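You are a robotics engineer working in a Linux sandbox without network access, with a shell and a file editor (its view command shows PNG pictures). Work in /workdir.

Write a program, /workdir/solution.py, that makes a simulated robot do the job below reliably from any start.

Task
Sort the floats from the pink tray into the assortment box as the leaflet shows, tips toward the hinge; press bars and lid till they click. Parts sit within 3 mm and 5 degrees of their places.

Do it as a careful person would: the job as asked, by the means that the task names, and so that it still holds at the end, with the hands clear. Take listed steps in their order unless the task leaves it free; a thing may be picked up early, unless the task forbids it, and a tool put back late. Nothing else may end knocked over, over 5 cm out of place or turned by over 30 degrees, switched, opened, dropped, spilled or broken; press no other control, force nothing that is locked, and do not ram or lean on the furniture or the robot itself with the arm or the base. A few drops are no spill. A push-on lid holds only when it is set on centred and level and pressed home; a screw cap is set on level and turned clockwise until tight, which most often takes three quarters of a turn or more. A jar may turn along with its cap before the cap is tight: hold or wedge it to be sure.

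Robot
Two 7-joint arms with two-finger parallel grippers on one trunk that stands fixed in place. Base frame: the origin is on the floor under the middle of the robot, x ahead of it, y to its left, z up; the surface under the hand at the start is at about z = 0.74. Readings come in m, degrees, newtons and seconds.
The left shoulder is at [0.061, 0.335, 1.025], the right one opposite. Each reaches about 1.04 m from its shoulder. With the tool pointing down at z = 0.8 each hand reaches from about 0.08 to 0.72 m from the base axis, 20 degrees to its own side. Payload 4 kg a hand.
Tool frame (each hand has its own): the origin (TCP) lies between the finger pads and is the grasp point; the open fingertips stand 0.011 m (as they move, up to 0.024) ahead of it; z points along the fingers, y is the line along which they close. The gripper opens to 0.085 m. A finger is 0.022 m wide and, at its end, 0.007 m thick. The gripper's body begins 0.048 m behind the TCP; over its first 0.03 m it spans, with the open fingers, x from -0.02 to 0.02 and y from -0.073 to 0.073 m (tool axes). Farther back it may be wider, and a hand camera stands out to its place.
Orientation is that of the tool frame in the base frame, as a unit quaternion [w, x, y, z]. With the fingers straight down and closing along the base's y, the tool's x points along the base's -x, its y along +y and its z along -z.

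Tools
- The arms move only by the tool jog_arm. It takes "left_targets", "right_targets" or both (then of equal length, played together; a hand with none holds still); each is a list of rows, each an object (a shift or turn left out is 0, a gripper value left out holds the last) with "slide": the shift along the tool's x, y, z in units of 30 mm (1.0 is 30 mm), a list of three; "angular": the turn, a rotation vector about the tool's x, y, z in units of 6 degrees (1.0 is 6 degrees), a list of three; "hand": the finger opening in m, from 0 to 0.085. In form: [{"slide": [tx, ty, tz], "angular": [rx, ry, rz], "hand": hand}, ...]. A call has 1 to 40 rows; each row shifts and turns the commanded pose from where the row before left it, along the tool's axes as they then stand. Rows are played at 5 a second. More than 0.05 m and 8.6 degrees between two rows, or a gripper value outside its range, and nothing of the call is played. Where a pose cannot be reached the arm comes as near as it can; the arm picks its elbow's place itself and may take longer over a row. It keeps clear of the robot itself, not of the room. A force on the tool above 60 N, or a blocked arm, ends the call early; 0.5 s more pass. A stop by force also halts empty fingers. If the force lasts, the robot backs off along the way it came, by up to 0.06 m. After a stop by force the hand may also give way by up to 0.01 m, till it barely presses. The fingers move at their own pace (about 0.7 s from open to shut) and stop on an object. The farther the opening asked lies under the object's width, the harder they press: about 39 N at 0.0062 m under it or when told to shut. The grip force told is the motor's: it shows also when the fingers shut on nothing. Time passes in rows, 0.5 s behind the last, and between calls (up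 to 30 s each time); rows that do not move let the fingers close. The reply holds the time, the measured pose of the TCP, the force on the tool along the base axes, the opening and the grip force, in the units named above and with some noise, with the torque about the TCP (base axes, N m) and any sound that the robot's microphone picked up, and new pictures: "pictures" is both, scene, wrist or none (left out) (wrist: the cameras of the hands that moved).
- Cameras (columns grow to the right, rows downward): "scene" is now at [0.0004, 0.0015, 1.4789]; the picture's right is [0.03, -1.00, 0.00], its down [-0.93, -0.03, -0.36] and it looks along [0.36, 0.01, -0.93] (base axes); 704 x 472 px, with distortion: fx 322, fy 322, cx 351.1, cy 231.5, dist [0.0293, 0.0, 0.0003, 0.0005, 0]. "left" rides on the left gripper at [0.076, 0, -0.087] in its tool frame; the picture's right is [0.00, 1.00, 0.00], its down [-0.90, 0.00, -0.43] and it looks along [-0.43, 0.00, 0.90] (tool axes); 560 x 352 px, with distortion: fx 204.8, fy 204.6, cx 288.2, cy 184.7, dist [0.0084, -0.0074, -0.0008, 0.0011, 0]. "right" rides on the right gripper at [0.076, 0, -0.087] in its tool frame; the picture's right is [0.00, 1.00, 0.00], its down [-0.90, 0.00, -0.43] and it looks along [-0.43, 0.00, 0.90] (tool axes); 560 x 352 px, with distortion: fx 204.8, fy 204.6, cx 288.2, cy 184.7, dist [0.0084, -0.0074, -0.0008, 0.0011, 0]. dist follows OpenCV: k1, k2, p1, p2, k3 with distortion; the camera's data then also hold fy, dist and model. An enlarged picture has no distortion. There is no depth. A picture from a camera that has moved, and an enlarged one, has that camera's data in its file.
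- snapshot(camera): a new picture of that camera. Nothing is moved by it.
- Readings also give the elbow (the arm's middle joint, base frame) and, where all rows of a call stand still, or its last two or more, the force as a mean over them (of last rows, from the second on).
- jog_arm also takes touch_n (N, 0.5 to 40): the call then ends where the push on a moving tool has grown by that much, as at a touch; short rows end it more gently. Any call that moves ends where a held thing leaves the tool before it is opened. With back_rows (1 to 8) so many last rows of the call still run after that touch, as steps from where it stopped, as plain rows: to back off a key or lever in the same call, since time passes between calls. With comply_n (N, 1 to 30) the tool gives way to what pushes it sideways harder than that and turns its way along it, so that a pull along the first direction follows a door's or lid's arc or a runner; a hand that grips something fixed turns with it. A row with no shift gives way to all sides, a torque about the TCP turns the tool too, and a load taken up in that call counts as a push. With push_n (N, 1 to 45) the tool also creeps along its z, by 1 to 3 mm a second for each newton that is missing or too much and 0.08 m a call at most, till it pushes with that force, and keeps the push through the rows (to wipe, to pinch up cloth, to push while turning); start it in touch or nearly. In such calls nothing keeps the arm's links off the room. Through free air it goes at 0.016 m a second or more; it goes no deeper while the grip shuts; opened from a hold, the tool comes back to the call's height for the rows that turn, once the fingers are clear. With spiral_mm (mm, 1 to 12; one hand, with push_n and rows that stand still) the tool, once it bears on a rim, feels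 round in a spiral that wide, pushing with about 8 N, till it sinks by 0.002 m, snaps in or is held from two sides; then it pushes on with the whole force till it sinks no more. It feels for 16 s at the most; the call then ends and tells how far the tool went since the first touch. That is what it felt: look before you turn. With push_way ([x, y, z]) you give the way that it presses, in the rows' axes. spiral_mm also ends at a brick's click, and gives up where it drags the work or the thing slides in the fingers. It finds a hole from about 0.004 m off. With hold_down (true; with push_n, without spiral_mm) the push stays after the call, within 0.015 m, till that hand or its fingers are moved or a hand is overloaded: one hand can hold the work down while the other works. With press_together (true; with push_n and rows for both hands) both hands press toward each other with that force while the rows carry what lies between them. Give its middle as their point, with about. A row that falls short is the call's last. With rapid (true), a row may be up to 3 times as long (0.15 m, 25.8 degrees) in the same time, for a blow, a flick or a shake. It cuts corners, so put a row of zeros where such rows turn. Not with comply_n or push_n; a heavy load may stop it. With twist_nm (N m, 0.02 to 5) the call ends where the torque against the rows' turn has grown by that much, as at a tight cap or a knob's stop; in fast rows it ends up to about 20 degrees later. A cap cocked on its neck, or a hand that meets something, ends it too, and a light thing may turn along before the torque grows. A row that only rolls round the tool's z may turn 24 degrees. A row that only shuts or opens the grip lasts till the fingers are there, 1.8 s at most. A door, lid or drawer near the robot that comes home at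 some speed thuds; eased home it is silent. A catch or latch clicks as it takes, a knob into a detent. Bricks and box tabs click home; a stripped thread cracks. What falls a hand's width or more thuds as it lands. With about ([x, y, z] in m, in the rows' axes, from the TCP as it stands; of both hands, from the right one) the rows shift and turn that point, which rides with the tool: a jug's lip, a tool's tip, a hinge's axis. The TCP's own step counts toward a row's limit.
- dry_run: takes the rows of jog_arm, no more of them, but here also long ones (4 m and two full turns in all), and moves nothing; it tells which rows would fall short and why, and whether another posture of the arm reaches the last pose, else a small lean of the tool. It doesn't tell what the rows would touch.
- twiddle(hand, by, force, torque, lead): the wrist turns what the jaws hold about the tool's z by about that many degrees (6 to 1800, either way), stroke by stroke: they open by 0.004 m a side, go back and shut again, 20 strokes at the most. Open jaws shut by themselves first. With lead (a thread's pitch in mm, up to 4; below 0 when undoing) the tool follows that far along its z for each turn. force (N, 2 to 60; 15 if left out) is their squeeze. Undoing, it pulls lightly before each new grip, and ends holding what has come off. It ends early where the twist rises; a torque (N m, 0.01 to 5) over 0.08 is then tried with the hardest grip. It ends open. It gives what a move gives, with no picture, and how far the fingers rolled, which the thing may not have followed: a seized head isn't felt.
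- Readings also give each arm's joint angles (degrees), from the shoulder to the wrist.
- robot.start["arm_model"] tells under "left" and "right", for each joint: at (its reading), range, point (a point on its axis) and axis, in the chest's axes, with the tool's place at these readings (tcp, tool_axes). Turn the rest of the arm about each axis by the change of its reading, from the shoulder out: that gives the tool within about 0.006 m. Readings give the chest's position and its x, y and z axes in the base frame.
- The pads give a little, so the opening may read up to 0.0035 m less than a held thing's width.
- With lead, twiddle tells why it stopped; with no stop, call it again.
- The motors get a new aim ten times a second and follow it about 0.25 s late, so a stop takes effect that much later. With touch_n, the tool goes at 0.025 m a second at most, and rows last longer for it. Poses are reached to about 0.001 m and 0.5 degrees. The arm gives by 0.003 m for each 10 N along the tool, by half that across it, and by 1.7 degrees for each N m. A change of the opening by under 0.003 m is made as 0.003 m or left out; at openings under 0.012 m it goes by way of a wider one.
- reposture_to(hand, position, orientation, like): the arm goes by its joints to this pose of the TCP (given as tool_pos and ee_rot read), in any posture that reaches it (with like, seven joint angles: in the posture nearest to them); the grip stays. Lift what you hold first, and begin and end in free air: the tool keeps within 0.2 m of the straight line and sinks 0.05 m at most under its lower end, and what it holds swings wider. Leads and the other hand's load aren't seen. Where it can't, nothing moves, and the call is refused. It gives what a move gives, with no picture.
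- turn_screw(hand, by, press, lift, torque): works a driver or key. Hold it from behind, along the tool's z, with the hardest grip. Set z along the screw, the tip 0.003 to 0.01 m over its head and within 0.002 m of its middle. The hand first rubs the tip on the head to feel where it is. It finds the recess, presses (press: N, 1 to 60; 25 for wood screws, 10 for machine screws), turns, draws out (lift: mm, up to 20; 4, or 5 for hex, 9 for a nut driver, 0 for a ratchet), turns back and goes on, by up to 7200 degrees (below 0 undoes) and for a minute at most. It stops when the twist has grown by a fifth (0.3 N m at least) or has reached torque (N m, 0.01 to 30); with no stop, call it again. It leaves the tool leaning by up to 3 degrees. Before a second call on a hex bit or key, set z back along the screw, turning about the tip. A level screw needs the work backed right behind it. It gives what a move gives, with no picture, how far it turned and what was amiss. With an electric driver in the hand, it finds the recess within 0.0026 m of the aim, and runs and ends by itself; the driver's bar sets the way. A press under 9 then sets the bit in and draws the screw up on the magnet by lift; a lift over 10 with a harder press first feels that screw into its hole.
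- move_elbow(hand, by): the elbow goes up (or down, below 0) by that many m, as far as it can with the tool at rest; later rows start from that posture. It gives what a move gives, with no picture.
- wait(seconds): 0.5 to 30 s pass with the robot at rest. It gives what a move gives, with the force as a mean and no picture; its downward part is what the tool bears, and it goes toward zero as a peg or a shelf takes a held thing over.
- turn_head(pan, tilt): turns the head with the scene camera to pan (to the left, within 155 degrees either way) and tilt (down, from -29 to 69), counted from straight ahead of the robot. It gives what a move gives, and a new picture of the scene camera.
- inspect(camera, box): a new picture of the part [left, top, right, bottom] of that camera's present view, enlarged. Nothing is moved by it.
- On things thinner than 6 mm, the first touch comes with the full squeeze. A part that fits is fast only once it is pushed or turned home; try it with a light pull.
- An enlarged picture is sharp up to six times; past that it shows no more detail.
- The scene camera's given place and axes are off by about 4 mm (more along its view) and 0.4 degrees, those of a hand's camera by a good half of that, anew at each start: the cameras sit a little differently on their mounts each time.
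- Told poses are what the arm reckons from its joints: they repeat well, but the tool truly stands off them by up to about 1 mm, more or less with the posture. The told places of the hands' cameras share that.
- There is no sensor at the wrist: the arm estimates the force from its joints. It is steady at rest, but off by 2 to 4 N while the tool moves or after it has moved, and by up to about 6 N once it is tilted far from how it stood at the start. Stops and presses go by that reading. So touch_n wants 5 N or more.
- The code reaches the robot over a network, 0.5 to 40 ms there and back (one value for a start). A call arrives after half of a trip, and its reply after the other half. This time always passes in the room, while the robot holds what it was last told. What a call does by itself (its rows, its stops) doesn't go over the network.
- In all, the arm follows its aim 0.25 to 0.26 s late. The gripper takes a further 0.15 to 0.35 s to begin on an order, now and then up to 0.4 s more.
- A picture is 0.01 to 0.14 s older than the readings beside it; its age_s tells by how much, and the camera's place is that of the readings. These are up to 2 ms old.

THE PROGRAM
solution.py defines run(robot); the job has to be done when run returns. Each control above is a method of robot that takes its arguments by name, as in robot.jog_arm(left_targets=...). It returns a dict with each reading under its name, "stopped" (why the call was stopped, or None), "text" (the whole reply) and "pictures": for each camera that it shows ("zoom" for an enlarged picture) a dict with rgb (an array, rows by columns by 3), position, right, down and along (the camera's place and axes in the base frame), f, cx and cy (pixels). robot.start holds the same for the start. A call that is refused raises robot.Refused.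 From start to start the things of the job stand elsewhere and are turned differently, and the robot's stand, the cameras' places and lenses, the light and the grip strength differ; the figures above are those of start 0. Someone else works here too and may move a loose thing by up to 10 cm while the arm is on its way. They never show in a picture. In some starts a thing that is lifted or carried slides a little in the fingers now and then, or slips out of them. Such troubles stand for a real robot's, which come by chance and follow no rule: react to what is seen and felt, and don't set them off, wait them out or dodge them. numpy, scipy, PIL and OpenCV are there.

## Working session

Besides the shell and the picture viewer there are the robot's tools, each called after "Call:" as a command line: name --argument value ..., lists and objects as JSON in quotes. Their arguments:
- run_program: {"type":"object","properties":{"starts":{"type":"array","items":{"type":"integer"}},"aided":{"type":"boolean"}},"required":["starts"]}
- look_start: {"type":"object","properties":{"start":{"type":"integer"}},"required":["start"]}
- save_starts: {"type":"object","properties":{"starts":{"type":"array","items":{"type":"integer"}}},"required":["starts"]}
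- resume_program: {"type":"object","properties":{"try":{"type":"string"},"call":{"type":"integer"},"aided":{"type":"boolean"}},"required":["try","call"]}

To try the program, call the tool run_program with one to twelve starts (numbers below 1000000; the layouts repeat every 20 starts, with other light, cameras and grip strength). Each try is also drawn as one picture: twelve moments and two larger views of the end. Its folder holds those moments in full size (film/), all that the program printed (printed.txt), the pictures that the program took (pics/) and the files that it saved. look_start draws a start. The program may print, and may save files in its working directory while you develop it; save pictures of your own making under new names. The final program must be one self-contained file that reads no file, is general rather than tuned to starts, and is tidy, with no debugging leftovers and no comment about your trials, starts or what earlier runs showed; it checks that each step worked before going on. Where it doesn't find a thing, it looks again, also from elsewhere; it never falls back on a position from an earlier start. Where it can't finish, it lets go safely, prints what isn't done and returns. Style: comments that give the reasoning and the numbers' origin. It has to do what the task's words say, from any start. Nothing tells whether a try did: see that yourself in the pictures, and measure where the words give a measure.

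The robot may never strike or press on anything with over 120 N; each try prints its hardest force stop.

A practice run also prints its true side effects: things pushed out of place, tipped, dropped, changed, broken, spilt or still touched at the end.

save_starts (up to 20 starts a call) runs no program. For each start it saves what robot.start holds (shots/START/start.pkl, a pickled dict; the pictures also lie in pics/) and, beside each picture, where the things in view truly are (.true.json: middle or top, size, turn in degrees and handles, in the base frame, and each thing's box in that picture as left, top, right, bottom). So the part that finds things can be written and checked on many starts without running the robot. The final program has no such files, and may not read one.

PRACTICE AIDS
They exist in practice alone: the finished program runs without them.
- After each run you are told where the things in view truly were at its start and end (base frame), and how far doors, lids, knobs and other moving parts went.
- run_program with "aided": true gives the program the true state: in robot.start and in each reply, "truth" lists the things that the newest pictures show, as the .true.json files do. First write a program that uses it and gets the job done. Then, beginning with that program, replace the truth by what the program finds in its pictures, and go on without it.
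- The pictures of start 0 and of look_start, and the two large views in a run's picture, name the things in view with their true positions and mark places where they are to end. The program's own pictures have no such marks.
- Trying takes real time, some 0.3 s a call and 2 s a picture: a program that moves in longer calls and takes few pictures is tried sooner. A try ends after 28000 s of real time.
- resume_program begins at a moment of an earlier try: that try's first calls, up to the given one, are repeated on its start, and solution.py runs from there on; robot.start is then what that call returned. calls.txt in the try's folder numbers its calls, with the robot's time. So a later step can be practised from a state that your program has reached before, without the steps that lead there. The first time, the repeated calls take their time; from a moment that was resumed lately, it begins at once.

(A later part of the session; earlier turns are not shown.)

```bash
cd /workdir && cat src/60_job.py | head -330
```

```text
# ---------------------------------------------------------------- getting about and looking

class Worker:
    """Both arms and the head: moves that keep clear of the bench, and the looks that fill it in."""

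    def __init__(self, robot):
        self.robot, self.bench = robot, Bench()
        self.arms = self.left, self.right = Arm(robot, "left"), Arm(robot, "right")
        self.arm = self.right  # the one at work; the other is parked
        self.skew = np.zeros(3)  # from where the scene camera shows things to where the hands find them
        self.gains = np.ones(3)  # the scene camera's white balance

    def other(self, arm):
        return self.right if arm is self.left else self.left

    def arm_for(self, part, point):
        """Floats are the left arm's and blocks the right one's, unless they lie beyond the box."""
        divide = self.bench.box.p[1] + (-0.13 if part in FLOATS else 0.13)
        return self.left if point[1] > divide else self.right

    def travel(self, arm, goal, opening=None):
        """Draws back along the fingers, crosses at the lowest clear height and goes in along the fingers."""
        arm.straighten()
        width = max(arm.width, opening or 0)
        load = corners(0.011, width / 2, [0.024])
        if arm.part:
            load = np.r_[load, arm.held(corners(*arm.part.half[:2], (-arm.part.half[2], arm.part.half[2])))]
        points = self.bench.obstacles()
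        points = np.r_[points, points[points[:, 2] > TABLE + 0.09] + 0.02 * Z]  # lid and tub are crossed at speed
        lowest = TABLE + 0.05 + load[:, 2].max() if self.bench.box else TABLE + 0.25
        end = None
        for height in np.linspace(lowest, TABLE + 0.25, 10):
            start, above = arm.raised(arm.aim, height), arm.raised(goal, height)
            end = above if end is None or arm.reaches(above) else end
            spin = arm.spin_to(start, end)
            near = points[points[:, 2] > height - 0.08]
            if all(min(clearance(pose, width, near, load)) > 8 * MM for pose in arm.line(start, end, 0.015, spin)):
                break
        # Only the planned way is known to be clear, so an arm that falls short must not take a short cut.
        if norm(start.p - arm.aim.p) > 2 * MM:
            arm.follow(arm.line(arm.aim, start, 0.03))
            arm.settle(start, 6 * MM)
        # The doubled row keeps the lagging arm from cutting the corner.
        arm.follow(arm.line(arm.aim, end, spin=spin) + [end] + arm.line(end, goal, 0.025), opening)
        if norm(arm.pose.p - goal.p) > 0.02:
            arm.settle(end, 6 * MM)
        arm.settle(goal)
        if opening is not None and abs(arm.width - opening) > 1.5 * MM:
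            arm.grip(opening)

    def park(self, arm):
        if norm(arm.pose.p - arm.parking.p) > 0.01:
            self.travel(arm, arm.parking)

    def go(self, arm, goal, opening=None):
        self.park(self.other(arm))
        self.arm = arm
        self.travel(arm, goal, opening)

    def peer(self, arm, target, half, height):
        """A view of the patch round target, by the hand from about that height; target's x is the camera's side."""
        points = self.bench.obstacles()
        for rise, lean, turn in product((0, 0.05, 0.1), (0, -20, 20), (0, 180, 90, -90)):
            # The picture ends 15 degrees ahead of the camera, and the fingers begin 29 degrees behind it.
            front, rear = np.tan(np.radians([15, 29])) * (height + rise - MOUNT.p[2]) - half[turn % 180 > 0]
            ahead = max(-front, rear) - MOUNT.p[0]
            pose = level(target.p, target.yaw + turn).turned(lean * Y) @ Pose((ahead, 0, height + rise), DOWN)
            sight = np.linspace((pose @ MOUNT).p, target.p, 30)[:-5, None]
            hidden = any(norm(tall - sight).min() < 0.02 for tall in self.bench.tall) and not rise
            if not hidden and min(clearance(pose, arm.width, points)) > 0.012 and arm.reaches(pose):
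                self.go(arm, pose)
                return arm.look(target(corners(*half)))
        raise Trouble(f"no hand can look at {target.p.round(2)}")

    def calibrate(self, arm):
        """Measures the camera's mount at the parking place, turning the hand till the background suits."""
        results = []
        for turn in (0, 40, 80, 120):
            self.travel(arm, arm.parking.turned(-arm.sign * turn * Z), WIDE)
            results.append(arm.calibrate())
            if results[-1][0] > 0.95:
                break
        share, mount = max(results, key=lambda result: result[0])
        if share > 0.75:
            arm.mount = mount

    def overviews(self):
        """Views of the whole table, each with the patch it shows: three by the head, then by the hands."""
        for arm in self.arms:
            self.park(arm)
        scene, views = View(self.robot.turn_head(pan=0, tilt=60)["pictures"]["scene"]), []
        for y in (0.04, 0.38, -0.3):
            centre, half = np.array([0.49, y, TABLE]), (0.3, 0.29)
            window = scene.window(centre + corners(*half), scene.pose)
            view = View(self.robot.inspect(camera="scene", box=window)["pictures"]["zoom"], self.gains)
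            view.pose = view.pose.moved(self.skew)
            views.append((view, centre, half))
        self.bench.board = find_board(*views[-1]) or self.bench.board
        yield views
        for y, x in product((0.04, 0.26, 0.48, -0.18, -0.4), (0.38, 0.6)):
            centre, half = np.array([x, y, TABLE]), (0.19, 0.19)
            yield [(self.peer(self.left if y > 0 else self.right, Pose(centre), half, 0.3), centre, half)]

    def find_box(self):
        """Finds the box, and with it the tray, the board, the tub and the loose dividers and bars."""
        bench = self.bench
        for views in self.overviews():
            boxes = [fit_box(patch[0], rough) for patch in views for rough in spot_box(*patch)]
            if boxes and best(boxes).score > 1.5:
                break
        else:
            raise Trouble("the box is nowhere to be seen")
        rough = best(boxes).pose
        bench.note_box(rough)
        if len(views) > 1 and views[0][0].shows(rough(FLOOR_GRID)).all():
            self.gains *= views[0][0].balance(rough(FLOOR_GRID), FLOOR_TINT)
        self.view_box(self.right, search=False)
        shift = bench.box.p - rough.p
        self.skew = self.skew + shift
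        for view, centre, half in views:
            view.pose = view.pose.moved(shift)
            bench.tray = find_tray(view, centre, half) or bench.tray
            bench.note(find_blocks(view, centre, half), centre, 0)
        bench.board = find_board(*views[-1])
        # The tub stands behind the parts on the right; the box and the floor are pale too, so they are left out.
        bench.tall = find_tall(views[-1][0], bench.box.at_height(TABLE).p + (0.25, -0.36, 0), (0.2, 0.2))

    def view_box(self, arm, x=0, search=True):
        """Measures the box from over its front half at x, where neither fingers nor dividers hide anything."""
        bench = self.bench
        for height in (0.13, 0.25):
            self.go(arm, bench.box @ level((x, 0.05, height + 0.1 * (arm.part in (LONG, SHORT))), -90) @ Pose(R=DOWN))
            view = arm.look(bench.box(corners(height, 0.75 * height)))
            found = fit_box(view, bench.box)
            if found.score < 1.5:
                roughs = spot_box(view, bench.box.at_height(TABLE).p, (0.25, 0.25))
                found = best([found] + [fit_box(view, rough) for rough in roughs])
            # One label confirms that it stands where it stood; a new place takes two.
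            if found.score > (0.7 if norm(found.pose.p - bench.box.p) < 8 * MM else 1.5):
                bench.note_box(found.pose)
                arm.gains *= view.balance(bench.box(FLOOR_GRID), FLOOR_TINT)
                return view
        if not search:
            raise Trouble("the box is not where it seemed to be")
        self.find_box()
        return self.view_box(arm, x, search=False)

    def view_tray(self):
        """Measures the tray from its side away from the box, looking under the lid; returns the floats seen."""
        bench, overviews = self.bench, self.overviews()
        for _ in range(14):
            if bench.tray:
                centre, half = bench.tray.at_height(TABLE).p, (0.17, 0.17)
                view = self.peer(self.left, level(centre, 90), half, 0.27)
                bench.tray = find_tray(view, centre, (0.3, 0.3))
                if bench.tray and norm((bench.tray.p - centre)[:2]) < 0.025:
                    return bench.note(find_floats(view, centre, half), centre, 0.16)
            else:
                bench.tray = next(filter(None, (find_tray(*patch) for patch in next(overviews, []))), None)
        raise Trouble("the tray is nowhere to be seen")


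# ---------------------------------------------------------------- the job

# Offsets in the box's frame that are tried in turn where a part catches; the notches have 1 mm of play.
OFFSETS = [rot(turn * Z) @ (-size * MM * Y)
           for size, first in ((0.7, 0), (1, 45), (1.4, 0)) for turn in range(first, 360, 90)]


class Job(Worker):
    """The leaflet's steps, each with its check and another attempt if that fails."""

    def __init__(self, robot):
        super().__init__(robot)
        self.tries = Counter()
        self.tray_home, self.lid_swung = None, False

    def work(self):
        for arm in self.arms:
            self.persist(self.calibrate, arm)
        self.persist(self.find_box)
        self.persist(self.view_box, self.left)  # for its camera's white balance
        while self.bench.lid_open:
            while self.bench.todo:
                self.persist(self.install, self.bench.todo[0])
            self.persist(self.close_lid)
        self.persist(self.return_tray)

    def persist(self, step, *arguments):
        """Repeats a step until it works; each step has so many attempts over the whole job."""
        while self.tries[step, arguments] < 15:
            self.tries[step, arguments] += 1
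            try:
                return step(*arguments)
            except (Trouble, self.robot.Refused, ValueError) as trouble:  # the last from a degenerate fit
                print(f"Trying again: {trouble}.")
        raise Trouble("a step keeps failing")

    def retire(self, arm):
        if arm.part:
            self.put_back(arm)
        self.park(arm)

    def finish(self):
        """Puts back whatever is still held, clears the hands and tells what isn't done."""
        for arm in (self.arm, self.other(self.arm)):
            try:
                self.persist(self.retire, arm)
            except Trouble as trouble:
                print(f"The {arm.side} hand could not be cleared: {trouble}.")
        left = [place.part.name for place in self.bench.todo] + ["lid"] * self.bench.lid_open
        print("Not done: " + ", ".join(left) if left else "The box is filled and shut.")

    # ---- the tray

    def clear_tray(self):
        """Draws the tray out from under or beside the open lid until the hand has room over every float.

        Returns whether it had to.
        """
        bench = self.bench
        for draws in range(3):
            floats = [thing for thing in self.view_tray() if within(bench.tray, TRAY_HALF, thing.pose.p)]
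            self.tray_home = self.tray_home or bench.tray
            away = bench.tray.R[:, 1] * np.sign(bench.tray.R[:, 1] @ (bench.tray.p - bench.box.p))
            hands, lid = [thing.pose @ grasps(thing.part)[0].tool for thing in floats], bench.box(LID_POINTS)
            # Beyond 0.17 m from its first place the tray would overhang the table's edge.
            room, shift = 0.15 - (bench.tray.p - self.tray_home.p) @ away, 0
            while shift < room and any(min(clearance(hand.moved(shift * away), 0.03, lid)) < 0 for hand in hands):
                shift += 0.01
            if shift == 0:
                break
            self.draw_tray((shift + 0.02) * away)
        return draws > 0

    def draw_tray(self, shift):
        """Draws the tray sideways with the spread fingers just inside its leading wall."""
        bench, opening = self.bench, 0.075
        ahead = level(bench.tray.p, heading(shift)).at_height(TRAY_FLOOR + 3 * MM)
        points = bench.obstacles()
        spots = [pointing_at(ahead @ level((0.107, y, 0), turn), opening)
                 for y in (0, 0.012, -0.012, 0.024, -0.024) for turn in (0, 180)]
        tool = max(spots, key=lambda spot: min(4 * MM, *clearance(spot, opening, points)))
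        self.go(self.left, tool.backed(HOVER), opening)
        self.left.feel(tool, 3 * MM)
        if self.left.pose.p[2] < tool.p[2] + 4 * MM:
            self.left.feel(self.left.aim.moved(shift), 2 * MM, 15)  # slowly, or the floats would roll
            bench.tray = bench.tray.moved((self.left.pose.p - tool.p) * (1, 1, 0))
        self.left.move(self.left.aim.moved(0.05 * Z - 4 * MM * unit(shift)), 0.01)

    def return_tray(self):
        """Draws the tray back to its first place, or as near as it goes without touching the box."""
        bench = self.bench
        if norm(bench.tray.p - self.tray_home.p) < 0.015:
            return
        for _ in range(3):
            self.view_tray()
            axis = bench.tray.R[:, 1]
            shift = axis * ((self.tray_home.p - bench.tray.p) @ axis)
            rim = bench.box(wall(corners(*BOX_HALF), [0]))
            while norm(shift) > 0.01 and any(within(bench.tray.moved(shift), TRAY_HALF + 0.012, p) for p in rim):
                shift -= 4 * MM * unit(shift)
            if norm(shift) < 0.015:
                return
            self.draw_tray(shift)
        raise Trouble("the tray is not back in its place")

    # ---- fetching a part

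    def searches(self, part):
        """Ever wider looks for a part; after each the bench knows more."""
        bench = self.bench
        yield
        if part in FLOATS:
            self.clear_tray()
            yield
        for views in self.overviews():
            for view, centre, half in views:
                bench.note((find_floats if part in FLOATS else find_blocks)(view, centre, half), centre, 0)
            yield

    def locate(self, place):
        """A loose part for this place as seen from near by: the arm over it, the sighting and the view."""
        bench, part, doubts = self.bench, place.part, self.bench.doubted

        def effort(thing):
            """Strays in the box come first, since they are in the way; then the easiest to take."""
            if within(bench.box, BOX_HALF, thing.pose.p):
                return doubts(thing), 0, norm(thing.pose.p - bench.box(place.pose.p))
            grasp = bench.plan_grasp(self.arm_for(part, thing.pose.p), thing)
            return doubts(thing), 1, (grasp.cost if grasp else 99) - 10 * thing.score

        # The more often a sighting has come to nothing, the wider the look before it is tried again.
        for stage, _ in enumerate(self.searches(part)):
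            while known := [thing for thing in bench.loose if thing.part.name == part.name and doubts(thing) <= stage]:
                rough = min(known, key=effort)
                bench.loose.remove(rough)
                arm, length = self.arm_for(part, rough.pose.p), part.half[0] + 0.04
                # From its side its height and slope show; first from the side that turns the wrist less.
                outward = heading(rough.pose.p - arm.pivots[0])
                across = outward + wrap(rough.pose.yaw + 90 - outward, 180) + 180 * doubts(rough)
                view = self.peer(arm, level(rough.pose.p, across), (0.045, length), 0.13)
                centre, half = rough.pose.at_height(TABLE).p, (length + 0.03,) * 2
                seen = bench.note((find_floats if part in FLOATS else find_blocks)(view, centre, half), centre, 0.025)
                if seen := [thing for thing in seen if thing.part.name == part.name]:
                    return arm, min(seen, key=lambda thing: norm(thing.pose.p - centre)), view
                bench.doubts.append(rough.pose.p)
        bench.misses[part.name] += 1
        raise Trouble(f"no loose {part.name} is to be seen")

    def pick(self, place):
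        """Grips a loose part for this place where it lies; returns the arm, the sighting and the grasp."""
        bench = self.bench
        arm, thing, far = self.locate(place)
        part, grasp = thing.part, bench.plan_grasp(arm, thing)
        bench.doubts.append(thing.pose.p)
        # A flat part that escaped the fingers twice may lie beside something low that is not on record.
        if grasp is None or part.flat and bench.doubted(thing) % 3 == 0:
            self.make_room(arm, thing)
            raise Trouble(f"there was no room to take the {part.name}")
        self.go(arm, (thing.pose @ grasp.tool).backed(HOVER), grasp.opening)
        bench.loose.remove(thing)
        # A second look tells that it is still there and, together with the first, how high it lies.
        near = arm.look(thing.pose(corners(part.half[0] + 0.012, 0.025, (-part.half[2], part.half[2]))))
        pose = part.fit([far, near], thing.pose, (2, 2, 5 if part in FLOATS else 2, 0.2, 3, 3)).pose
        if part in FLOATS:
            resting = part.lying(pose, bench.ground(pose.p))
            if abs(resting.p[2] - pose.p[2]) < 3.5 * MM:
```

```bash
cd /workdir && cat src/60_job.py | tail -n +331
```

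```text
                pose = resting
        thing = part.fit([near], pose, (0.5, 1, 0, 0, 0, 1))
        if thing.score < 0.85 * bench.sure(part) or not bench.is_loose(thing):
            raise Trouble(f"the {part.name} is no longer where it was")
        if part in FLOATS or abs(thing.pose.R[2, 1]) < 0.1:
            thing = thing._replace(pose=thing.pose.unrolled())
        tool = (thing.pose @ grasp.tool).backed(-7 * MM * part.flat)
        if bench.cradle_of(thing):
            # Fingertips that end at its widest line stay off its neighbours and off the cradle's ribs.
            tool = tool.backed(part.bite - part.radius)
            arm.grip(2 * (part.radius + SNUG))
        if arm.feel(tool, 3 * MM) or not grasp.firm:
            # A fingertip that stands on something beside the part may get past closer in,
            # and leaning pads that shut in one go would flick the part away.
            arm.follow([arm.aim.backed(2 * MM)])
            arm.grip(2 * (part.half[1] + SNUG))
            if part.flat:
                arm.trim(tool)
            if arm.feel(tool, 1.5 * MM) and not part.flat:
                arm.follow([arm.aim.backed(0.5 * MM)])
        try:
            arm.take(part, part.top_left([far, near], thing.pose) if part.flat else thing.pose)
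        except Trouble:
            bench.snags.append(tool(fingertip(0) * Z))
            bench.loose.append(thing)
            raise
        bench.doubts.pop()
        return arm, thing, grasp

    def make_room(self, arm, thing):
        """Frees a hemmed-in part by moving the tray, the board or the part itself."""
        bench, rolls = self.bench, thing.part in FLOATS
        if rolls and bench.ground(thing.pose.p) == TRAY_FLOOR and self.clear_tray():
            return
        if plan := bench.plan_widening(arm, thing):
            self.drag(arm, *plan, push_n=10)
            bench.note_board(plan[1])
        elif plan := bench.plan_drag(arm, thing):
            # A float rolls out from under the fingertips, so it gets a short stroke that eases off.
            shift = 0.02 * unit(plan[1]) + 3 * MM * Z if rolls else plan[1]
            self.drag(arm, plan[0], shift, **({} if rolls else {"push_n": 6, "comply_n": 15}))
            bench.note([thing._replace(pose=thing.pose.moved(shift))], thing.pose.p, 0.01)

    def drag(self, arm, tool, shift, **pressing):
        """Draws a thing along with the shut fingertips, which cling to it better than what it lies on."""
        self.go(arm, tool.backed(HOVER), 0)
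        if arm.feel(tool.backed(-5 * MM)) and arm.pose.p[2] < tool.p[2] + 6 * MM:
            arm.follow(arm.line(arm.aim, arm.aim.moved(shift), 4 * MM), **pressing)
            arm.rebase()
        arm.move(arm.aim.backed(HOVER), 8 * MM)

    def put_back(self, arm):
        """Lays the held part down in the open, where it can be taken well."""
        spot = self.bench.plan_rest(arm)
        tool = spot @ arm.taken.inv()
        self.go(arm, tool.moved(HOVER * Z))
        self.feel_down(arm, tool)
        self.bench.loose.append(Thing(arm.part, spot, 1))
        arm.let_go()

    def hand_over(self, giver):
        """Rights a fallen part: the hands lean toward each other, and the other one takes it by its top."""
        bench, taker, fallen = self.bench, self.other(giver), giver.part
        part = next(block for block in (LONG, SHORT, BAR) if block.fallen is fallen)
        self.measure_load(giver)
        held = giver.held.turned(-90 * X)
        grasp = max(grasps(part)[:2], key=lambda grasp: norm((held @ grasp.tool).p))
        # The part's top faces the taker's side, 45 degrees up, and the giver's fingers are square to it.
        top, fingers = unit(Z + taker.sign * Y), -unit(Z + giver.sign * Y)
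        points = bench.obstacles()
        for z, y, x in product((0.11, 0.17, 0.24), (-0.2, -0.1, 0), (0.05, 0, 0.1)):
            meeting = Pose((bench.box.p[0] + x, y, TABLE + z), np.c_[np.cross(fingers, top), fingers, top])
            give, take = meeting @ held.inv(), meeting @ grasp.tool
            if (giver.reaches(give, give.backed(0.05)) and taker.reaches(take, take.backed(0.05))
                    and min(clearance(give, 0.04, points, held(part.surface)) + clearance(take, 0.04, points)) > 0.015):
                break
        self.go(giver, give)
        self.travel(taker, take.backed(0.05), grasp.opening + 8 * MM)
        self.arm = taker
        taker.feel(take, 4 * MM)
        taker.take(part, meeting)
        giver.let_go()
        self.go(taker, level(bench.box(0.13 * Z), taker.pose.yaw) @ Pose(R=DOWN))
        return taker

    def measure_load(self, arm):
        """Measures how the part sits in the fingers, as it may have slid or swung between the pads."""
        part = arm.part
        view = arm.look((arm.pose @ arm.held)(corners(part.half[0] + 0.015, 0.02, (-part.half[2], part.half[2]))))
        arm.held = view.tool.inv() @ part.fit_held(view, view.tool @ arm.held).pose

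    # ---- setting it in place

    def install(self, place):
        bench, part, arm = self.bench, place.part, self.left if self.left.part else self.right
        if not arm.part and self.tries[self.install, (place,)] > 1:
            self.check_box(place, strays=True)
            if bench.todo[:1] != [place]:
                return
        if not arm.part:
            arm, thing, grasp = self.pick(place)
            if cradle := bench.cradle_of(thing):
                self.set_straight(arm, cradle)
                return self.check_box(cradle)
            if bench.slotted(thing, place):
                arm.let_go()
                return self.seat_divider(arm, place)
            arm.move(arm.aim.backed(HOVER) if part in FLOATS else arm.aim.moved(HOVER * Z), 8 * MM)
            if not grasp.firm:
                return self.put_back(arm)
            if thing.part is part and not within(bench.box, BOX_HALF + 0.02, thing.pose.p):
                bench.vacated.append(thing)
        if arm.part is not part:
            arm = self.hand_over(arm)
        self.insert(arm, place)
        if part in (LONG, SHORT):
            return self.seat_divider(arm, place)
        if part is BAR:
            self.snap_bar(arm, place)
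        self.check_box(place)

    def set_straight(self, arm, place):
        """Shifts a float within its cradle, without lifting it, as a bar may lie over it."""
        self.measure_load(arm)
        goal = self.bench.box @ self.bench.plan_seat(arm, place) @ arm.held.inv()
        arm.feel(goal.at_height(arm.pose.p[2] + 0.3 * MM), MM, 10)
        arm.trim(goal)
        arm.let_go()

    def insert(self, arm, place):
        """Lowers the held part into its place and lets go once it is felt to be all the way down."""
        bench, seat = self.bench, self.bench.plan_seat(arm, place)
        # The part hovers with its underside 15 mm over the rim, and is aimed finely just over its guides.
        above = RIM + 0.015 - (seat.p[2] - place.part.half[2])
        stretch = above - 0.011 if place.part in (LONG, SHORT) else 0.012
        for last in (False, True):
            self.go(arm, (bench.box @ seat @ arm.held.inv()).moved(above * Z))
            # Box and load are measured from this one spot, so that the errors of arm and camera cancel.
            # Little of the labels shows from here, which serves only if the box is about where it was.
            found = fit_box(arm.look(bench.box(LABELS[:, None] + corners(0.035, 0.015)).reshape(-1, 3)), bench.box)
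            if found.score > 0.3 and norm(found.pose(LABELS) - bench.box(LABELS)).max() < 3.5 * MM:
                bench.box = found.pose
                break
            if not last:
                self.view_box(arm)
        if bench.shaken:
            self.put_back(arm)
            raise Trouble("the box has been moved")
        self.measure_load(arm)
        goal = bench.box @ seat @ arm.held.inv()
        arm.move(goal.moved(above * Z), 5 * MM)
        if not arm.feel(goal.moved(stretch * Z), 4 * MM):
            arm.trim(goal)
        if not self.feel_down(arm, goal):
            # Catching may have swung it in the fingers, so it is taken afresh.
            arm.move(arm.aim.at_height(goal.p[2] + above + 0.02), 8 * MM)
            self.put_back(arm)
            raise Trouble(f"the {place.part.name} does not go down into its place")
        arm.let_go()

    def feel_down(self, arm, goal):
        """Where the part catches, tries a little to each side, and goes on from where it got deeper."""
        aim, lowest = goal, np.inf
        while True:
            touched = arm.feel(aim.moved(-0.5 * MM * Z), 1.5 * MM)
            height = arm.pose.p[2] - goal.p[2]
            # Fingertips on a cradle's ribs stop it up to 3 mm high; a bar on its pins' tops stands 7 mm high.
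            if height < 4.5 * MM or not touched:
                return True
            if height < lowest - 3 * MM:
                lowest, centre, offsets = height, aim, list(OFFSETS)
            if not offsets:
                return False
            aim = centre.moved(self.bench.box.R @ offsets.pop(0))
            lifted = aim.moved((height + 2.5 * MM) * Z)
            arm.follow([arm.aim.moved(2.5 * MM * Z), lifted, lifted])
            arm.trim(lifted)

    def press(self, arm, spot, highest, forces):
        """Presses on spot with shut fingertips, harder and harder until something clicks.

        Returns whether it did, and how far above spot the fingertips ended. What is met higher than
        highest is not in its place, and is not pressed.
        """
        tool = pointing_at(spot)
        self.go(arm, tool.backed(highest + 0.015), 0)
        arm.heard = ""
        # The force is only estimated and may jump in free air, so an early touch has to be felt twice.
        if any(arm.feel(tool.backed(-5 * MM)) and arm.pose.p[2] - tool.p[2] < highest for _ in range(2)):
            for force in forces:
                if not arm.clicked:
                    arm.jog([{}] * 6, push_n=force)
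        height = arm.pose.p[2] - tool.p[2]
        arm.move(arm.aim.moved(0.03 * Z), 6 * MM)
        return arm.clicked, height

    def top_of(self, arm, place):
        """The middle of a placed part's top, turned as the hand now is."""
        return level(self.bench.box(place.pose(place.part.half * Z)), arm.pose.yaw)

    def seat_divider(self, arm, place):
        _, height = self.press(arm, self.top_of(arm, place), 0.012, [12])
        if abs(height) > 2.5 * MM:
            raise Trouble(f"the {place.part.name} is not down in its slots")
        self.bench.done.append(place)

    def snap_bar(self, arm, place):
        early = arm.clicked
        clicked, height = self.press(arm, self.top_of(arm, place), 3.5 * MM, (15, 28, 38, 45))
        if not (early or clicked) and not -2.5 * MM < height < 0.5 * MM:
            self.bench.loose.append(Thing(BAR, self.bench.box @ place.pose, 1))
            raise Trouble("the keeper bar has not snapped onto its pins")
        self.bench.done.append(place)

    def check_box(self, newest, strays=False):
        """Checks the newest part's side of the box, and after a mishap the other side too."""
        side = 1 if newest.pose.p[0] > 0 else -1
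        self.check_side(side, newest, strays)
        if self.bench.shaken or strays:
            self.bench.shaken = False
            self.check_side(-side, newest, strays)

    def check_side(self, side, newest, strays):
        """Looks whether the floats on one side lie in their places, and if need be for strays.

        The view is from over that side, since a float's slope would else pass for a turn.
        """
        bench = self.bench
        view = self.view_box(self.arm, side * SECTIONS[1, 0])
        for place in [place for place in CRADLES if place in bench.done + [newest] and place.pose.p[0] * side > 0]:
            seat = bench.box @ place.pose
            found = place.part.fit([view], seat, (2, 1.5, 0, 0, 0, 4))
            error = seat.inv() @ found.pose
            # It may yet roll to either side of its cradle, and a tilted float veers like a cone as it does.
            rolls = np.array([-0.8 * MM, 0.8 * MM, error.p[1]]) - error.p[1]
            yaw = np.abs(error.yaw + bench.creep_ahead(place.part) + place.part.tilt * rolls / place.part.radius).max()
            # The task allows 3 mm and 5 degrees, of which the picture takes half a degree; 2 mm back, its butt
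            # lies on the end stop. A margin is kept, unless setting it straight does not help.
            leeway = max(0.8 if place in bench.done else 0.7, self.tries[self.install, (place,)] / 6)
            off = max(norm(error.p) / (3 * MM), -error.p[0] / (2 * MM), (yaw + 0.5) / 5)
            good = bool(found.score > 0.45 and off < leeway)
            bench.done = [other for other in bench.done if other is not place] + [place] * good
            strays = strays or not (good or self.arm.part is place.part)
        if strays:
            centre = bench.box.at_height(TABLE).p
            bench.note(find_floats(view, centre, (0.13, 0.13)) + find_blocks(view, centre, (0.15, 0.15)), centre, 0)

    # ---- the lid

    def lid_way(self, x, turn, first_lean):
        """Tool poses and openings that swing the lid's free edge down between the parted fingers.

        The hinge has no friction: the rear finger lifts the lid, the gap is narrow where it tips over,
        and the front finger lowers it. The lifting pad rises faster than the edge, as its friction would
        else jam the lid and drag the box. The hand leans forward at the end, to keep the rear finger off it.
        """
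        poses, openings = [], []
        for angle in np.arange(LID_OPEN, 7, -2.5):
            opening, shift, depth, lean = (np.interp(angle, (10, 50, 75, 100, 125, 135), values) for values in (
                (50, 40, 26, 26, 44, 50), (20, 15, 8, -8, -17, -20), (14, 14, 16, 16, 23, 27),
                (20, 15, first_lean, first_lean, first_lean, first_lean)))
            edge = Pose(lid_pose(angle)((x, -LID_LENGTH, 3 * MM)), rot(lean * X))
            poses.append(pointing_at(self.bench.box @ edge @ level((0, shift * MM, -depth * MM), turn), opening * MM))
            openings.append(opening * MM)
        return poses, openings

    def close_lid(self):
        bench = self.bench
        ways = []
        for lean, arm, x, turn in product((0, 6, 12, 20), (self.arm, self.other(self.arm)), (0.05, -0.05), (0, 180)):
            poses, _ = self.lid_way(x, turn, lean)
            if arm.reaches(poses[0].backed(0.07), *poses[::10]):
                ways.append((lean, arm, x, turn))
        if not ways:
            raise Trouble("the lid's edge is out of reach")
        lean, arm, x, turn = ways[(self.tries[self.close_lid, ()] - 1) % len(ways)]
        self.view_box(arm)
        if bench.shaken and not self.lid_swung:
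            self.check_box(PLACES[-1])
            if bench.todo:
                return
        poses, openings = self.lid_way(x, turn, lean)
        astride = poses[0].moved(8 * MM * bench.box.R[:, 1])
        self.go(arm, astride.backed(0.045), openings[0])
        if arm.feel(astride, 3 * MM):
            raise Trouble("the fingers did not go round the lid's edge")
        self.lid_swung = True
        arm.follow(poses, openings)
        arm.move(arm.aim.moved(-0.012 * bench.box.R[:, 1]), MM)
        arm.move(arm.aim.backed(0.03), 0.01)
        # The latch is in the middle of the front wall; the shut lid's top is 38 mm over the floor.
        clicked, height = self.press(arm, bench.box @ level((0, -0.076, 0.038), turn), 0.016, (12, 22, 32, 45))
        if not clicked and not -3 * MM < height < MM:
            raise Trouble("the lid has not clicked shut")
        bench.lid_open = False


def run(robot):
    job = Job(robot)
    try:
        job.work()
    except Trouble as trouble:
        print(f"Giving up: {trouble}.")
    finally:
        job.finish()
```

```bash
cd /workdir && cat src/50_arm.py src/10_geometry.py
```

```text
# ---------------------------------------------------------------- arms

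class Trouble(Exception):
    """A step went wrong in a way that a fresh look and another attempt may mend."""


ROW_SHIFT, ROW_TURN, WIDE = 0.03, 6, 0.085
HOVER = 0.035  # fingertips this far above a part on the table clear the box's rim
# The hand camera's nominal place in the tool frame.
MOUNT = Pose(np.array([75.75, 0, -87]) * MM, rot([-19.99, -19.99, 88.36]))


class Arm:
    """One arm: absolute moves on top of jog_arm's relative rows, reach tests and its camera."""

    def __init__(self, robot, side):
        self.robot, self.side, self.reply = robot, side, robot.start
        model = robot.start["arm_model"][side]
        chest = Pose(robot.start["chest position"], np.array(robot.start["chest axes"]).T)
        self.zero, self.limits = np.array(model["at"]), np.array(model["range"])
        self.pivots, self.axes = chest(model["point"]), np.array(model["axis"]) @ chest.R.T
        self.home = chest @ Pose(model["tcp"], np.array(model["tool_axes"]).T)
        self.lens = View(robot.start["pictures"][side])
        self.mount, self.gains, self.heard, self.stuck = MOUNT, np.ones(3), "", False
        self.aim = self.pose  # the commanded pose, from which rows count
        # The part in the fingers, and its pose in the tool frame: as last measured, and as it was taken.
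        self.part = self.held = self.taken = None
        # Parked out to its side, the arm is clear of the scene camera's view and of the other arm. Nearer to
        # the shoulder the upper arm would stand upright, where it is free to swivel into odd postures.
        self.sign = 1 if side == "left" else -1
        self.parking = level((0.4, self.sign * 0.55, 1.06), -self.sign * 120) @ Pose(R=DOWN)

    def read(self, name):
        return np.array(self.reply[f"{self.side}_{name}"], float)

    @property
    def pose(self):
        return Pose(self.read("tool_pos"), Rotation.from_quat(np.roll(self.read("ee_rot"), -1)).as_matrix())

    @property
    def joints(self):
        return self.read("joint angles")

    @property
    def width(self):
        return float(self.read("width"))

    @property
    def clicked(self):
        return "click" in self.heard or "snap" in self.heard

    def forward(self, joints):
        """Tool pose and Jacobian at these joint readings."""
        link, pivots, axes = Pose(), [], []
        for pivot, axis, turn in zip(self.pivots, self.axes, joints - self.zero):
            pivots.append(link(pivot))
            axes.append(link.R @ axis)
            R = rot(axis * turn)
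            link = link @ Pose(pivot - R @ pivot, R)
        tool = link @ self.home
        return tool, np.vstack([np.cross(axes, tool.p - np.array(pivots)).T, np.array(axes).T])

    def posture(self, pose):
        """Joint angles that reach pose with the elbow straight up (third joint at 0), or None."""
        wrist = pose(self.home.inv()(self.pivots[5]))
        joints = np.array([heading(wrist - self.pivots[0]) * self.axes[0, 2], 40, 0, 80, 0, 60, 0.])
        tool, jacobian = self.forward(joints)
        turn = tool.R.T @ pose.R
        joints[6] = heading([turn[0, 0] + turn[1, 1], turn[1, 0] - turn[0, 1]]) * (jacobian[3:, 6] @ tool.R[:, 2])
        for _ in range(30):
            tool, jacobian = self.forward(joints)
            error = np.r_[pose.p - tool.p, np.radians(rotvec(pose.R @ tool.R.T))]
            if np.abs(error).max() < 0.5 * MM:
                return wrap(joints)
            jacobian[:, 2] = 0
            step = np.degrees(np.linalg.solve(jacobian.T @ jacobian + 1e-4 * np.eye(7), jacobian.T @ error))
            joints += step * min(1, 25 / np.abs(step).max())
        return None

    def reaches(self, *poses):
        """Whether all poses leave the joints 2 degrees to spare.

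        The last joint is left out: a small swing of the elbow bridges the 10 degrees it lacks of a turn.
        """
        low, high = self.limits[:6].T
        return all(joints is not None and np.all((low + 2 < joints[:6]) & (joints[:6] < high - 2))
                   for joints in map(self.posture, poses))

    def raised(self, pose, height):
        """pose drawn back along the fingers to that height; a leaning hand is righted as far as its reach demands."""
        lean = unit(np.cross(Z, pose.R[:, 2]) + 1e-9) * np.degrees(np.arccos(min(1, -pose.R[2, 2])))
        for share in np.linspace(0, 1, 1 + int(norm(lean) / 5)):
            top = Pose(pose.p, rot(share * lean) @ pose.R)
            top = top.backed(max(0, (top.p[2] - height) / top.R[2, 2]))
            if self.reaches(top):
                break
        return top

    def spin_to(self, start, goal):
        """The turn about the fingers (seen from above) from start to goal that keeps the last joint off its stops."""
        turn = goal.R @ start.R.T
        short = heading([turn[0, 0] + turn[1, 1], turn[1, 0] - turn[0, 1]])
        here, there = self.posture(start), self.posture(goal)
        if there is None:
            return short
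        here = self.joints if here is None else here
        now = self.joints[6] + wrap(here[6] - self.joints[6])
        swing = (there[0] - here[0]) * self.axes[0, 2]
        sign = -np.sign(self.axes[6] @ self.home.R[:, 2])

        def cost(spin):
            guess = now + sign * (spin - swing)
            return max(abs(guess + wrap(there[6] - guess)), 182) + abs(spin) / 1000

        return min((short, short - 360, short + 360), key=cost)

    @staticmethod
    def line(start, goal, step=0.04, spin=0):
        """Poses on the way from start to goal, at most step and 7.5 degrees apart (a row allows 8.6)."""
        rest = rotvec(goal.R @ rot(spin * Z) @ start.R.T)
        count = int(max(norm(goal.p - start.p) / step, (abs(spin) + norm(rest)) / 7.5)) + 1
        return [Pose(start.p + t * (goal.p - start.p), rot(t * rest) @ start.R @ rot(-t * spin * Z))
                for t in np.linspace(0, 1, count + 1)[1:]]

    def rebase(self):
        """Counts further rows from the measured pose. A turn within the arm's own accuracy is ignored."""
        turned = norm(rotvec(self.aim.R.T @ self.pose.R)) > 0.7
        self.aim = self.pose if turned else Pose(self.pose.p, self.aim.R)

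    def jog(self, rows, **options):
        """Plays rows; returns whether a touch ended them. Any other stop, or a lost load, is trouble."""
        self.reply = self.robot.jog_arm(**{f"{self.side}_targets": rows}, **options)
        self.heard += str(self.reply.get("heard") or "")
        for row in rows:
            slide, angular = (np.array(row.get(key, 0 * X)) for key in ("slide", "angular"))
            self.aim = self.aim @ Pose(slide * ROW_SHIFT, rot(angular * ROW_TURN))
        if self.reply["stopped"] or norm(self.pose.p - self.aim.p) > 5 * MM:
            self.rebase()
        if self.part and self.width < self.part.squeeze + 0.7 * MM:
            part, self.part = self.part, None
            raise Trouble(f"the {part.name} has slipped from the fingers")
        if self.reply["stopped"] and "touch_n" not in options:
            raise Trouble(f"the {self.side} arm was stopped: {self.reply['stopped']}")
        return bool(self.reply["stopped"])

    def follow(self, poses, opening=None, **options):
        """Plays the poses as rows; opening is one value or one for each."""
        for first in range(0, len(poses), 40):
            if first and len(self.line(self.aim, poses[first], 0.044)) > 1:
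                self.settle(poses[first - 1])
            way = [self.aim] + poses[first:first + 40]
            steps = [a.inv() @ b for a, b in zip(way, way[1:])]
            rows = [{"slide": (s.p / ROW_SHIFT).tolist(), "angular": (rotvec(s.R) / ROW_TURN).tolist()} for s in steps]
            if opening is not None:
                for row, value in zip(rows, np.broadcast_to(opening, len(poses))[first:]):
                    row["hand"] = float(value)
            if self.jog(rows, **options):
                return True
        return False

    def settle(self, goal, play=1.5 * MM):
        """Lets the arm come to rest at goal, and then makes up for what is missing, as after a push."""
        for attempt in range(3):
            if norm(self.pose.p - goal.p) > play:
                if attempt:
                    self.rebase()
                self.follow(self.line(self.aim, goal) + [goal])
        if norm(self.pose.p - goal.p) > 2 * play:
            self.stuck = True
            raise Trouble(f"the {self.side} arm does not reach {goal.p.round(2)}")

    def trim(self, goal):
        """Aims finely over goal. Sticking joints jump when they let go, so only half the miss is added."""
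        for _ in range(2):
            miss = (self.pose.p - goal.p) * (1, 1, 0)
            if norm(miss) > 0.45 * MM:
                self.aim = self.aim.moved(miss / 2)
                self.follow([goal.at_height(self.aim.p[2])] * 2)

    def move(self, goal, step=0.04):
        self.follow(self.line(self.aim, goal, step))
        self.settle(goal)

    def feel(self, goal, step=2 * MM, force=6):
        """Moves toward goal until something is touched. Short rows keep the late stop gentle."""
        way = unit(goal.p - self.aim.p + 1e-9)
        touched = self.follow(self.line(self.aim, goal, step), touch_n=force)
        self.aim = self.aim.moved(way * ((self.pose.p - self.aim.p) @ way))  # such a call ends a little short
        return touched

    def straighten(self):
        """Raises the elbow, which drifts sideways as the hand turns. A twisted arm starts afresh from parking."""
        if abs(self.joints[2]) > 30:
            with suppress(self.robot.Refused):
                self.reply = self.robot.move_elbow(hand=self.side, by=0.2)
        if abs(self.joints[2]) > 70 or self.stuck:
            self.stuck, clear = False, self.raised(self.aim, self.aim.p[2] + 0.05)
            self.follow(self.line(self.aim, clear))
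            self.follow(self.line(self.aim, level(clear.p, clear.yaw).at_height(self.parking.p[2]) @ Pose(R=DOWN)))
            with suppress(self.robot.Refused):
                self.reply = self.robot.reposture_to(
                    hand=self.side, position=self.parking.p.tolist(), like=self.posture(self.parking).tolist(),
                    orientation=np.roll(Rotation.from_matrix(self.parking.R).as_quat(), 1).tolist())
            self.aim = self.pose

    def grip(self, opening):
        with suppress(Trouble):  # a part that passes from one hand to the other is told as a stop
            self.jog([{"hand": float(opening)}])

    def take(self, part, pose):
        """Shuts the fingers on the part at pose; they draw it to their middle, and their gap must fit it."""
        self.grip(part.squeeze)
        for _ in range(8 * part.flat):
            if self.width > 2 * part.half[1] + 2 * MM:  # the fingertips have met the ribs that it lies on
                self.grip(self.width + 4 * MM)
                self.follow([self.aim.backed(MM)])
                self.grip(part.squeeze)
        self.jog([{}])
        if not max(part.squeeze + MM, 2 * part.half[1] - 4 * MM) < self.width < 2 * part.half[1] + 5 * MM:
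            self.let_go()
            raise Trouble(f"the fingers have not caught the {part.name}")
        self.part, self.heard = part, ""
        self.held = self.taken = held = self.pose.inv() @ pose
        held.p[1] = 0
        if part not in FLOATS:  # its flat sides come to lie against the pads
            held.R = rot(np.degrees(np.arcsin(np.cross(held.R[:, 1], np.sign(held.R[1, 1]) * Y)))) @ held.R

    def let_go(self):
        """Opens just enough to free the load, so that the fingers stay off its neighbours, and draws back."""
        gap, self.part = (2 if self.part in FLOATS else 4) * MM, None
        self.grip(min(self.width + gap, WIDE))
        self.move(self.aim.backed(HOVER), 8 * MM)

    def look(self, points):
        """An enlarged picture of the points by this hand's camera; its tool is the tool's pose then."""
        window = self.lens.window(points, self.pose @ self.mount)
        view = View(self.robot.inspect(camera=self.side, box=window)["pictures"]["zoom"], self.gains)
        # The picture's axes are told more finely than the tool's quaternion.
        view.tool = Pose(self.pose.p, view.pose.R @ MOUNT.R.T)
        view.pose = view.tool @ self.mount
        return view

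    def calibrate(self):
        """How well the wide open pads' outline (22 mm wide, 11 mm ahead) fits, and the camera's mount by it."""
        view = self.look(self.pose(corners(0.014, 0.056, (-0.03, 0.014))))
        edges = joined([segment(np.array(a) * MM + y * Y, np.array(b) * MM + y * Y, outward, 0.5 * MM)
                        for y in (-self.width / 2, self.width / 2)
                        for a, b, outward in (((-11, 0, -24), (-11, 0, 8), -X), ((-8, 0, 11), (8, 0, 11), Z))])
        seen, [share] = fit_outline([view], view.tool, lambda *_: [(edges, darkness)],
                                    (3, 3, 3, 0.3, 0.3, 0.3), (5, 3, 1.5, 0.7, 0.4))
        return share, seen.inv() @ view.pose
"""Fills the float assortment box as its leaflet shows, and shuts it.

The order is the leaflet's: long divider, short divider, three floats each of wood, pink, lime and orange
with their tips toward the hinge, four keeper bars, lid. The head finds things roughly; a hand's camera
measures each part again before it is taken, and both part and box again before it is set down. Each step
is checked by the fingers' gap, by touch, by a click or by a picture, and is repeated if it failed.

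Lengths are in metres and angles in degrees, unless told otherwise.
"""

from collections import Counter, namedtuple
from contextlib import suppress
from functools import cache, partial
from itertools import product

import cv2
import numpy as np
from scipy.ndimage import black_tophat, gaussian_filter1d
from scipy.spatial.transform import Rotation

MM = 1e-3
X, Y, Z = np.eye(3)
TABLE = 0.74


# ---------------------------------------------------------------- poses

def rot(vector):
    """Rotation matrix of a rotation vector in degrees."""
    return cv2.Rodrigues(np.radians(np.asarray(vector, float)))[0]


def rotvec(matrix):
    return Rotation.from_matrix(matrix).as_rotvec(degrees=True)


def wrap(angle, period=360):
    return (angle + period / 2) % period - period / 2


def heading(vector):
    return np.degrees(np.arctan2(vector[1], vector[0]))


def norm(vector):
    return np.linalg.norm(vector, axis=-1)


def unit(vector):
    return vector / norm(vector)[..., None]


class Pose:
    """A rigid transform. pose(points) maps points, a @ b chains two poses."""

    def __init__(self, p=(0, 0, 0), R=np.eye(3)):
        self.p, self.R = np.array(p, float), np.array(R, float)

    def __call__(self, points):
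        return np.asarray(points) @ self.R.T + self.p

    def __matmul__(self, other):
        return Pose(self(other.p), self.R @ other.R)

    def inv(self):
        return Pose(-self.R.T @ self.p, self.R.T)

    def moved(self, shift):
        return Pose(self.p + shift, self.R)

    def at_height(self, z):
        return self.moved((z - self.p[2]) * Z)

    def turned(self, vector):
        """Turned about its own axes by a rotation vector in degrees."""
        return Pose(self.p, self.R @ rot(vector))

    def unrolled(self):
        """Turned about its x until its y is level."""
        across = unit(np.cross(Z, self.R[:, 0]))
        return Pose(self.p, np.c_[self.R[:, 0], across, np.cross(self.R[:, 0], across)])

    def backed(self, distance):
        """A tool pose drawn back along the fingers."""
        return self.moved(-distance * self.R[:, 2])

    @property
    def yaw(self):
        return heading(self.R[:, 0])


def level(p, yaw):
    return Pose(p, rot(yaw * Z))


# Fingers down, the tool's x (the camera's side) along the x of the parent frame.
DOWN = rot(180 * X)
```

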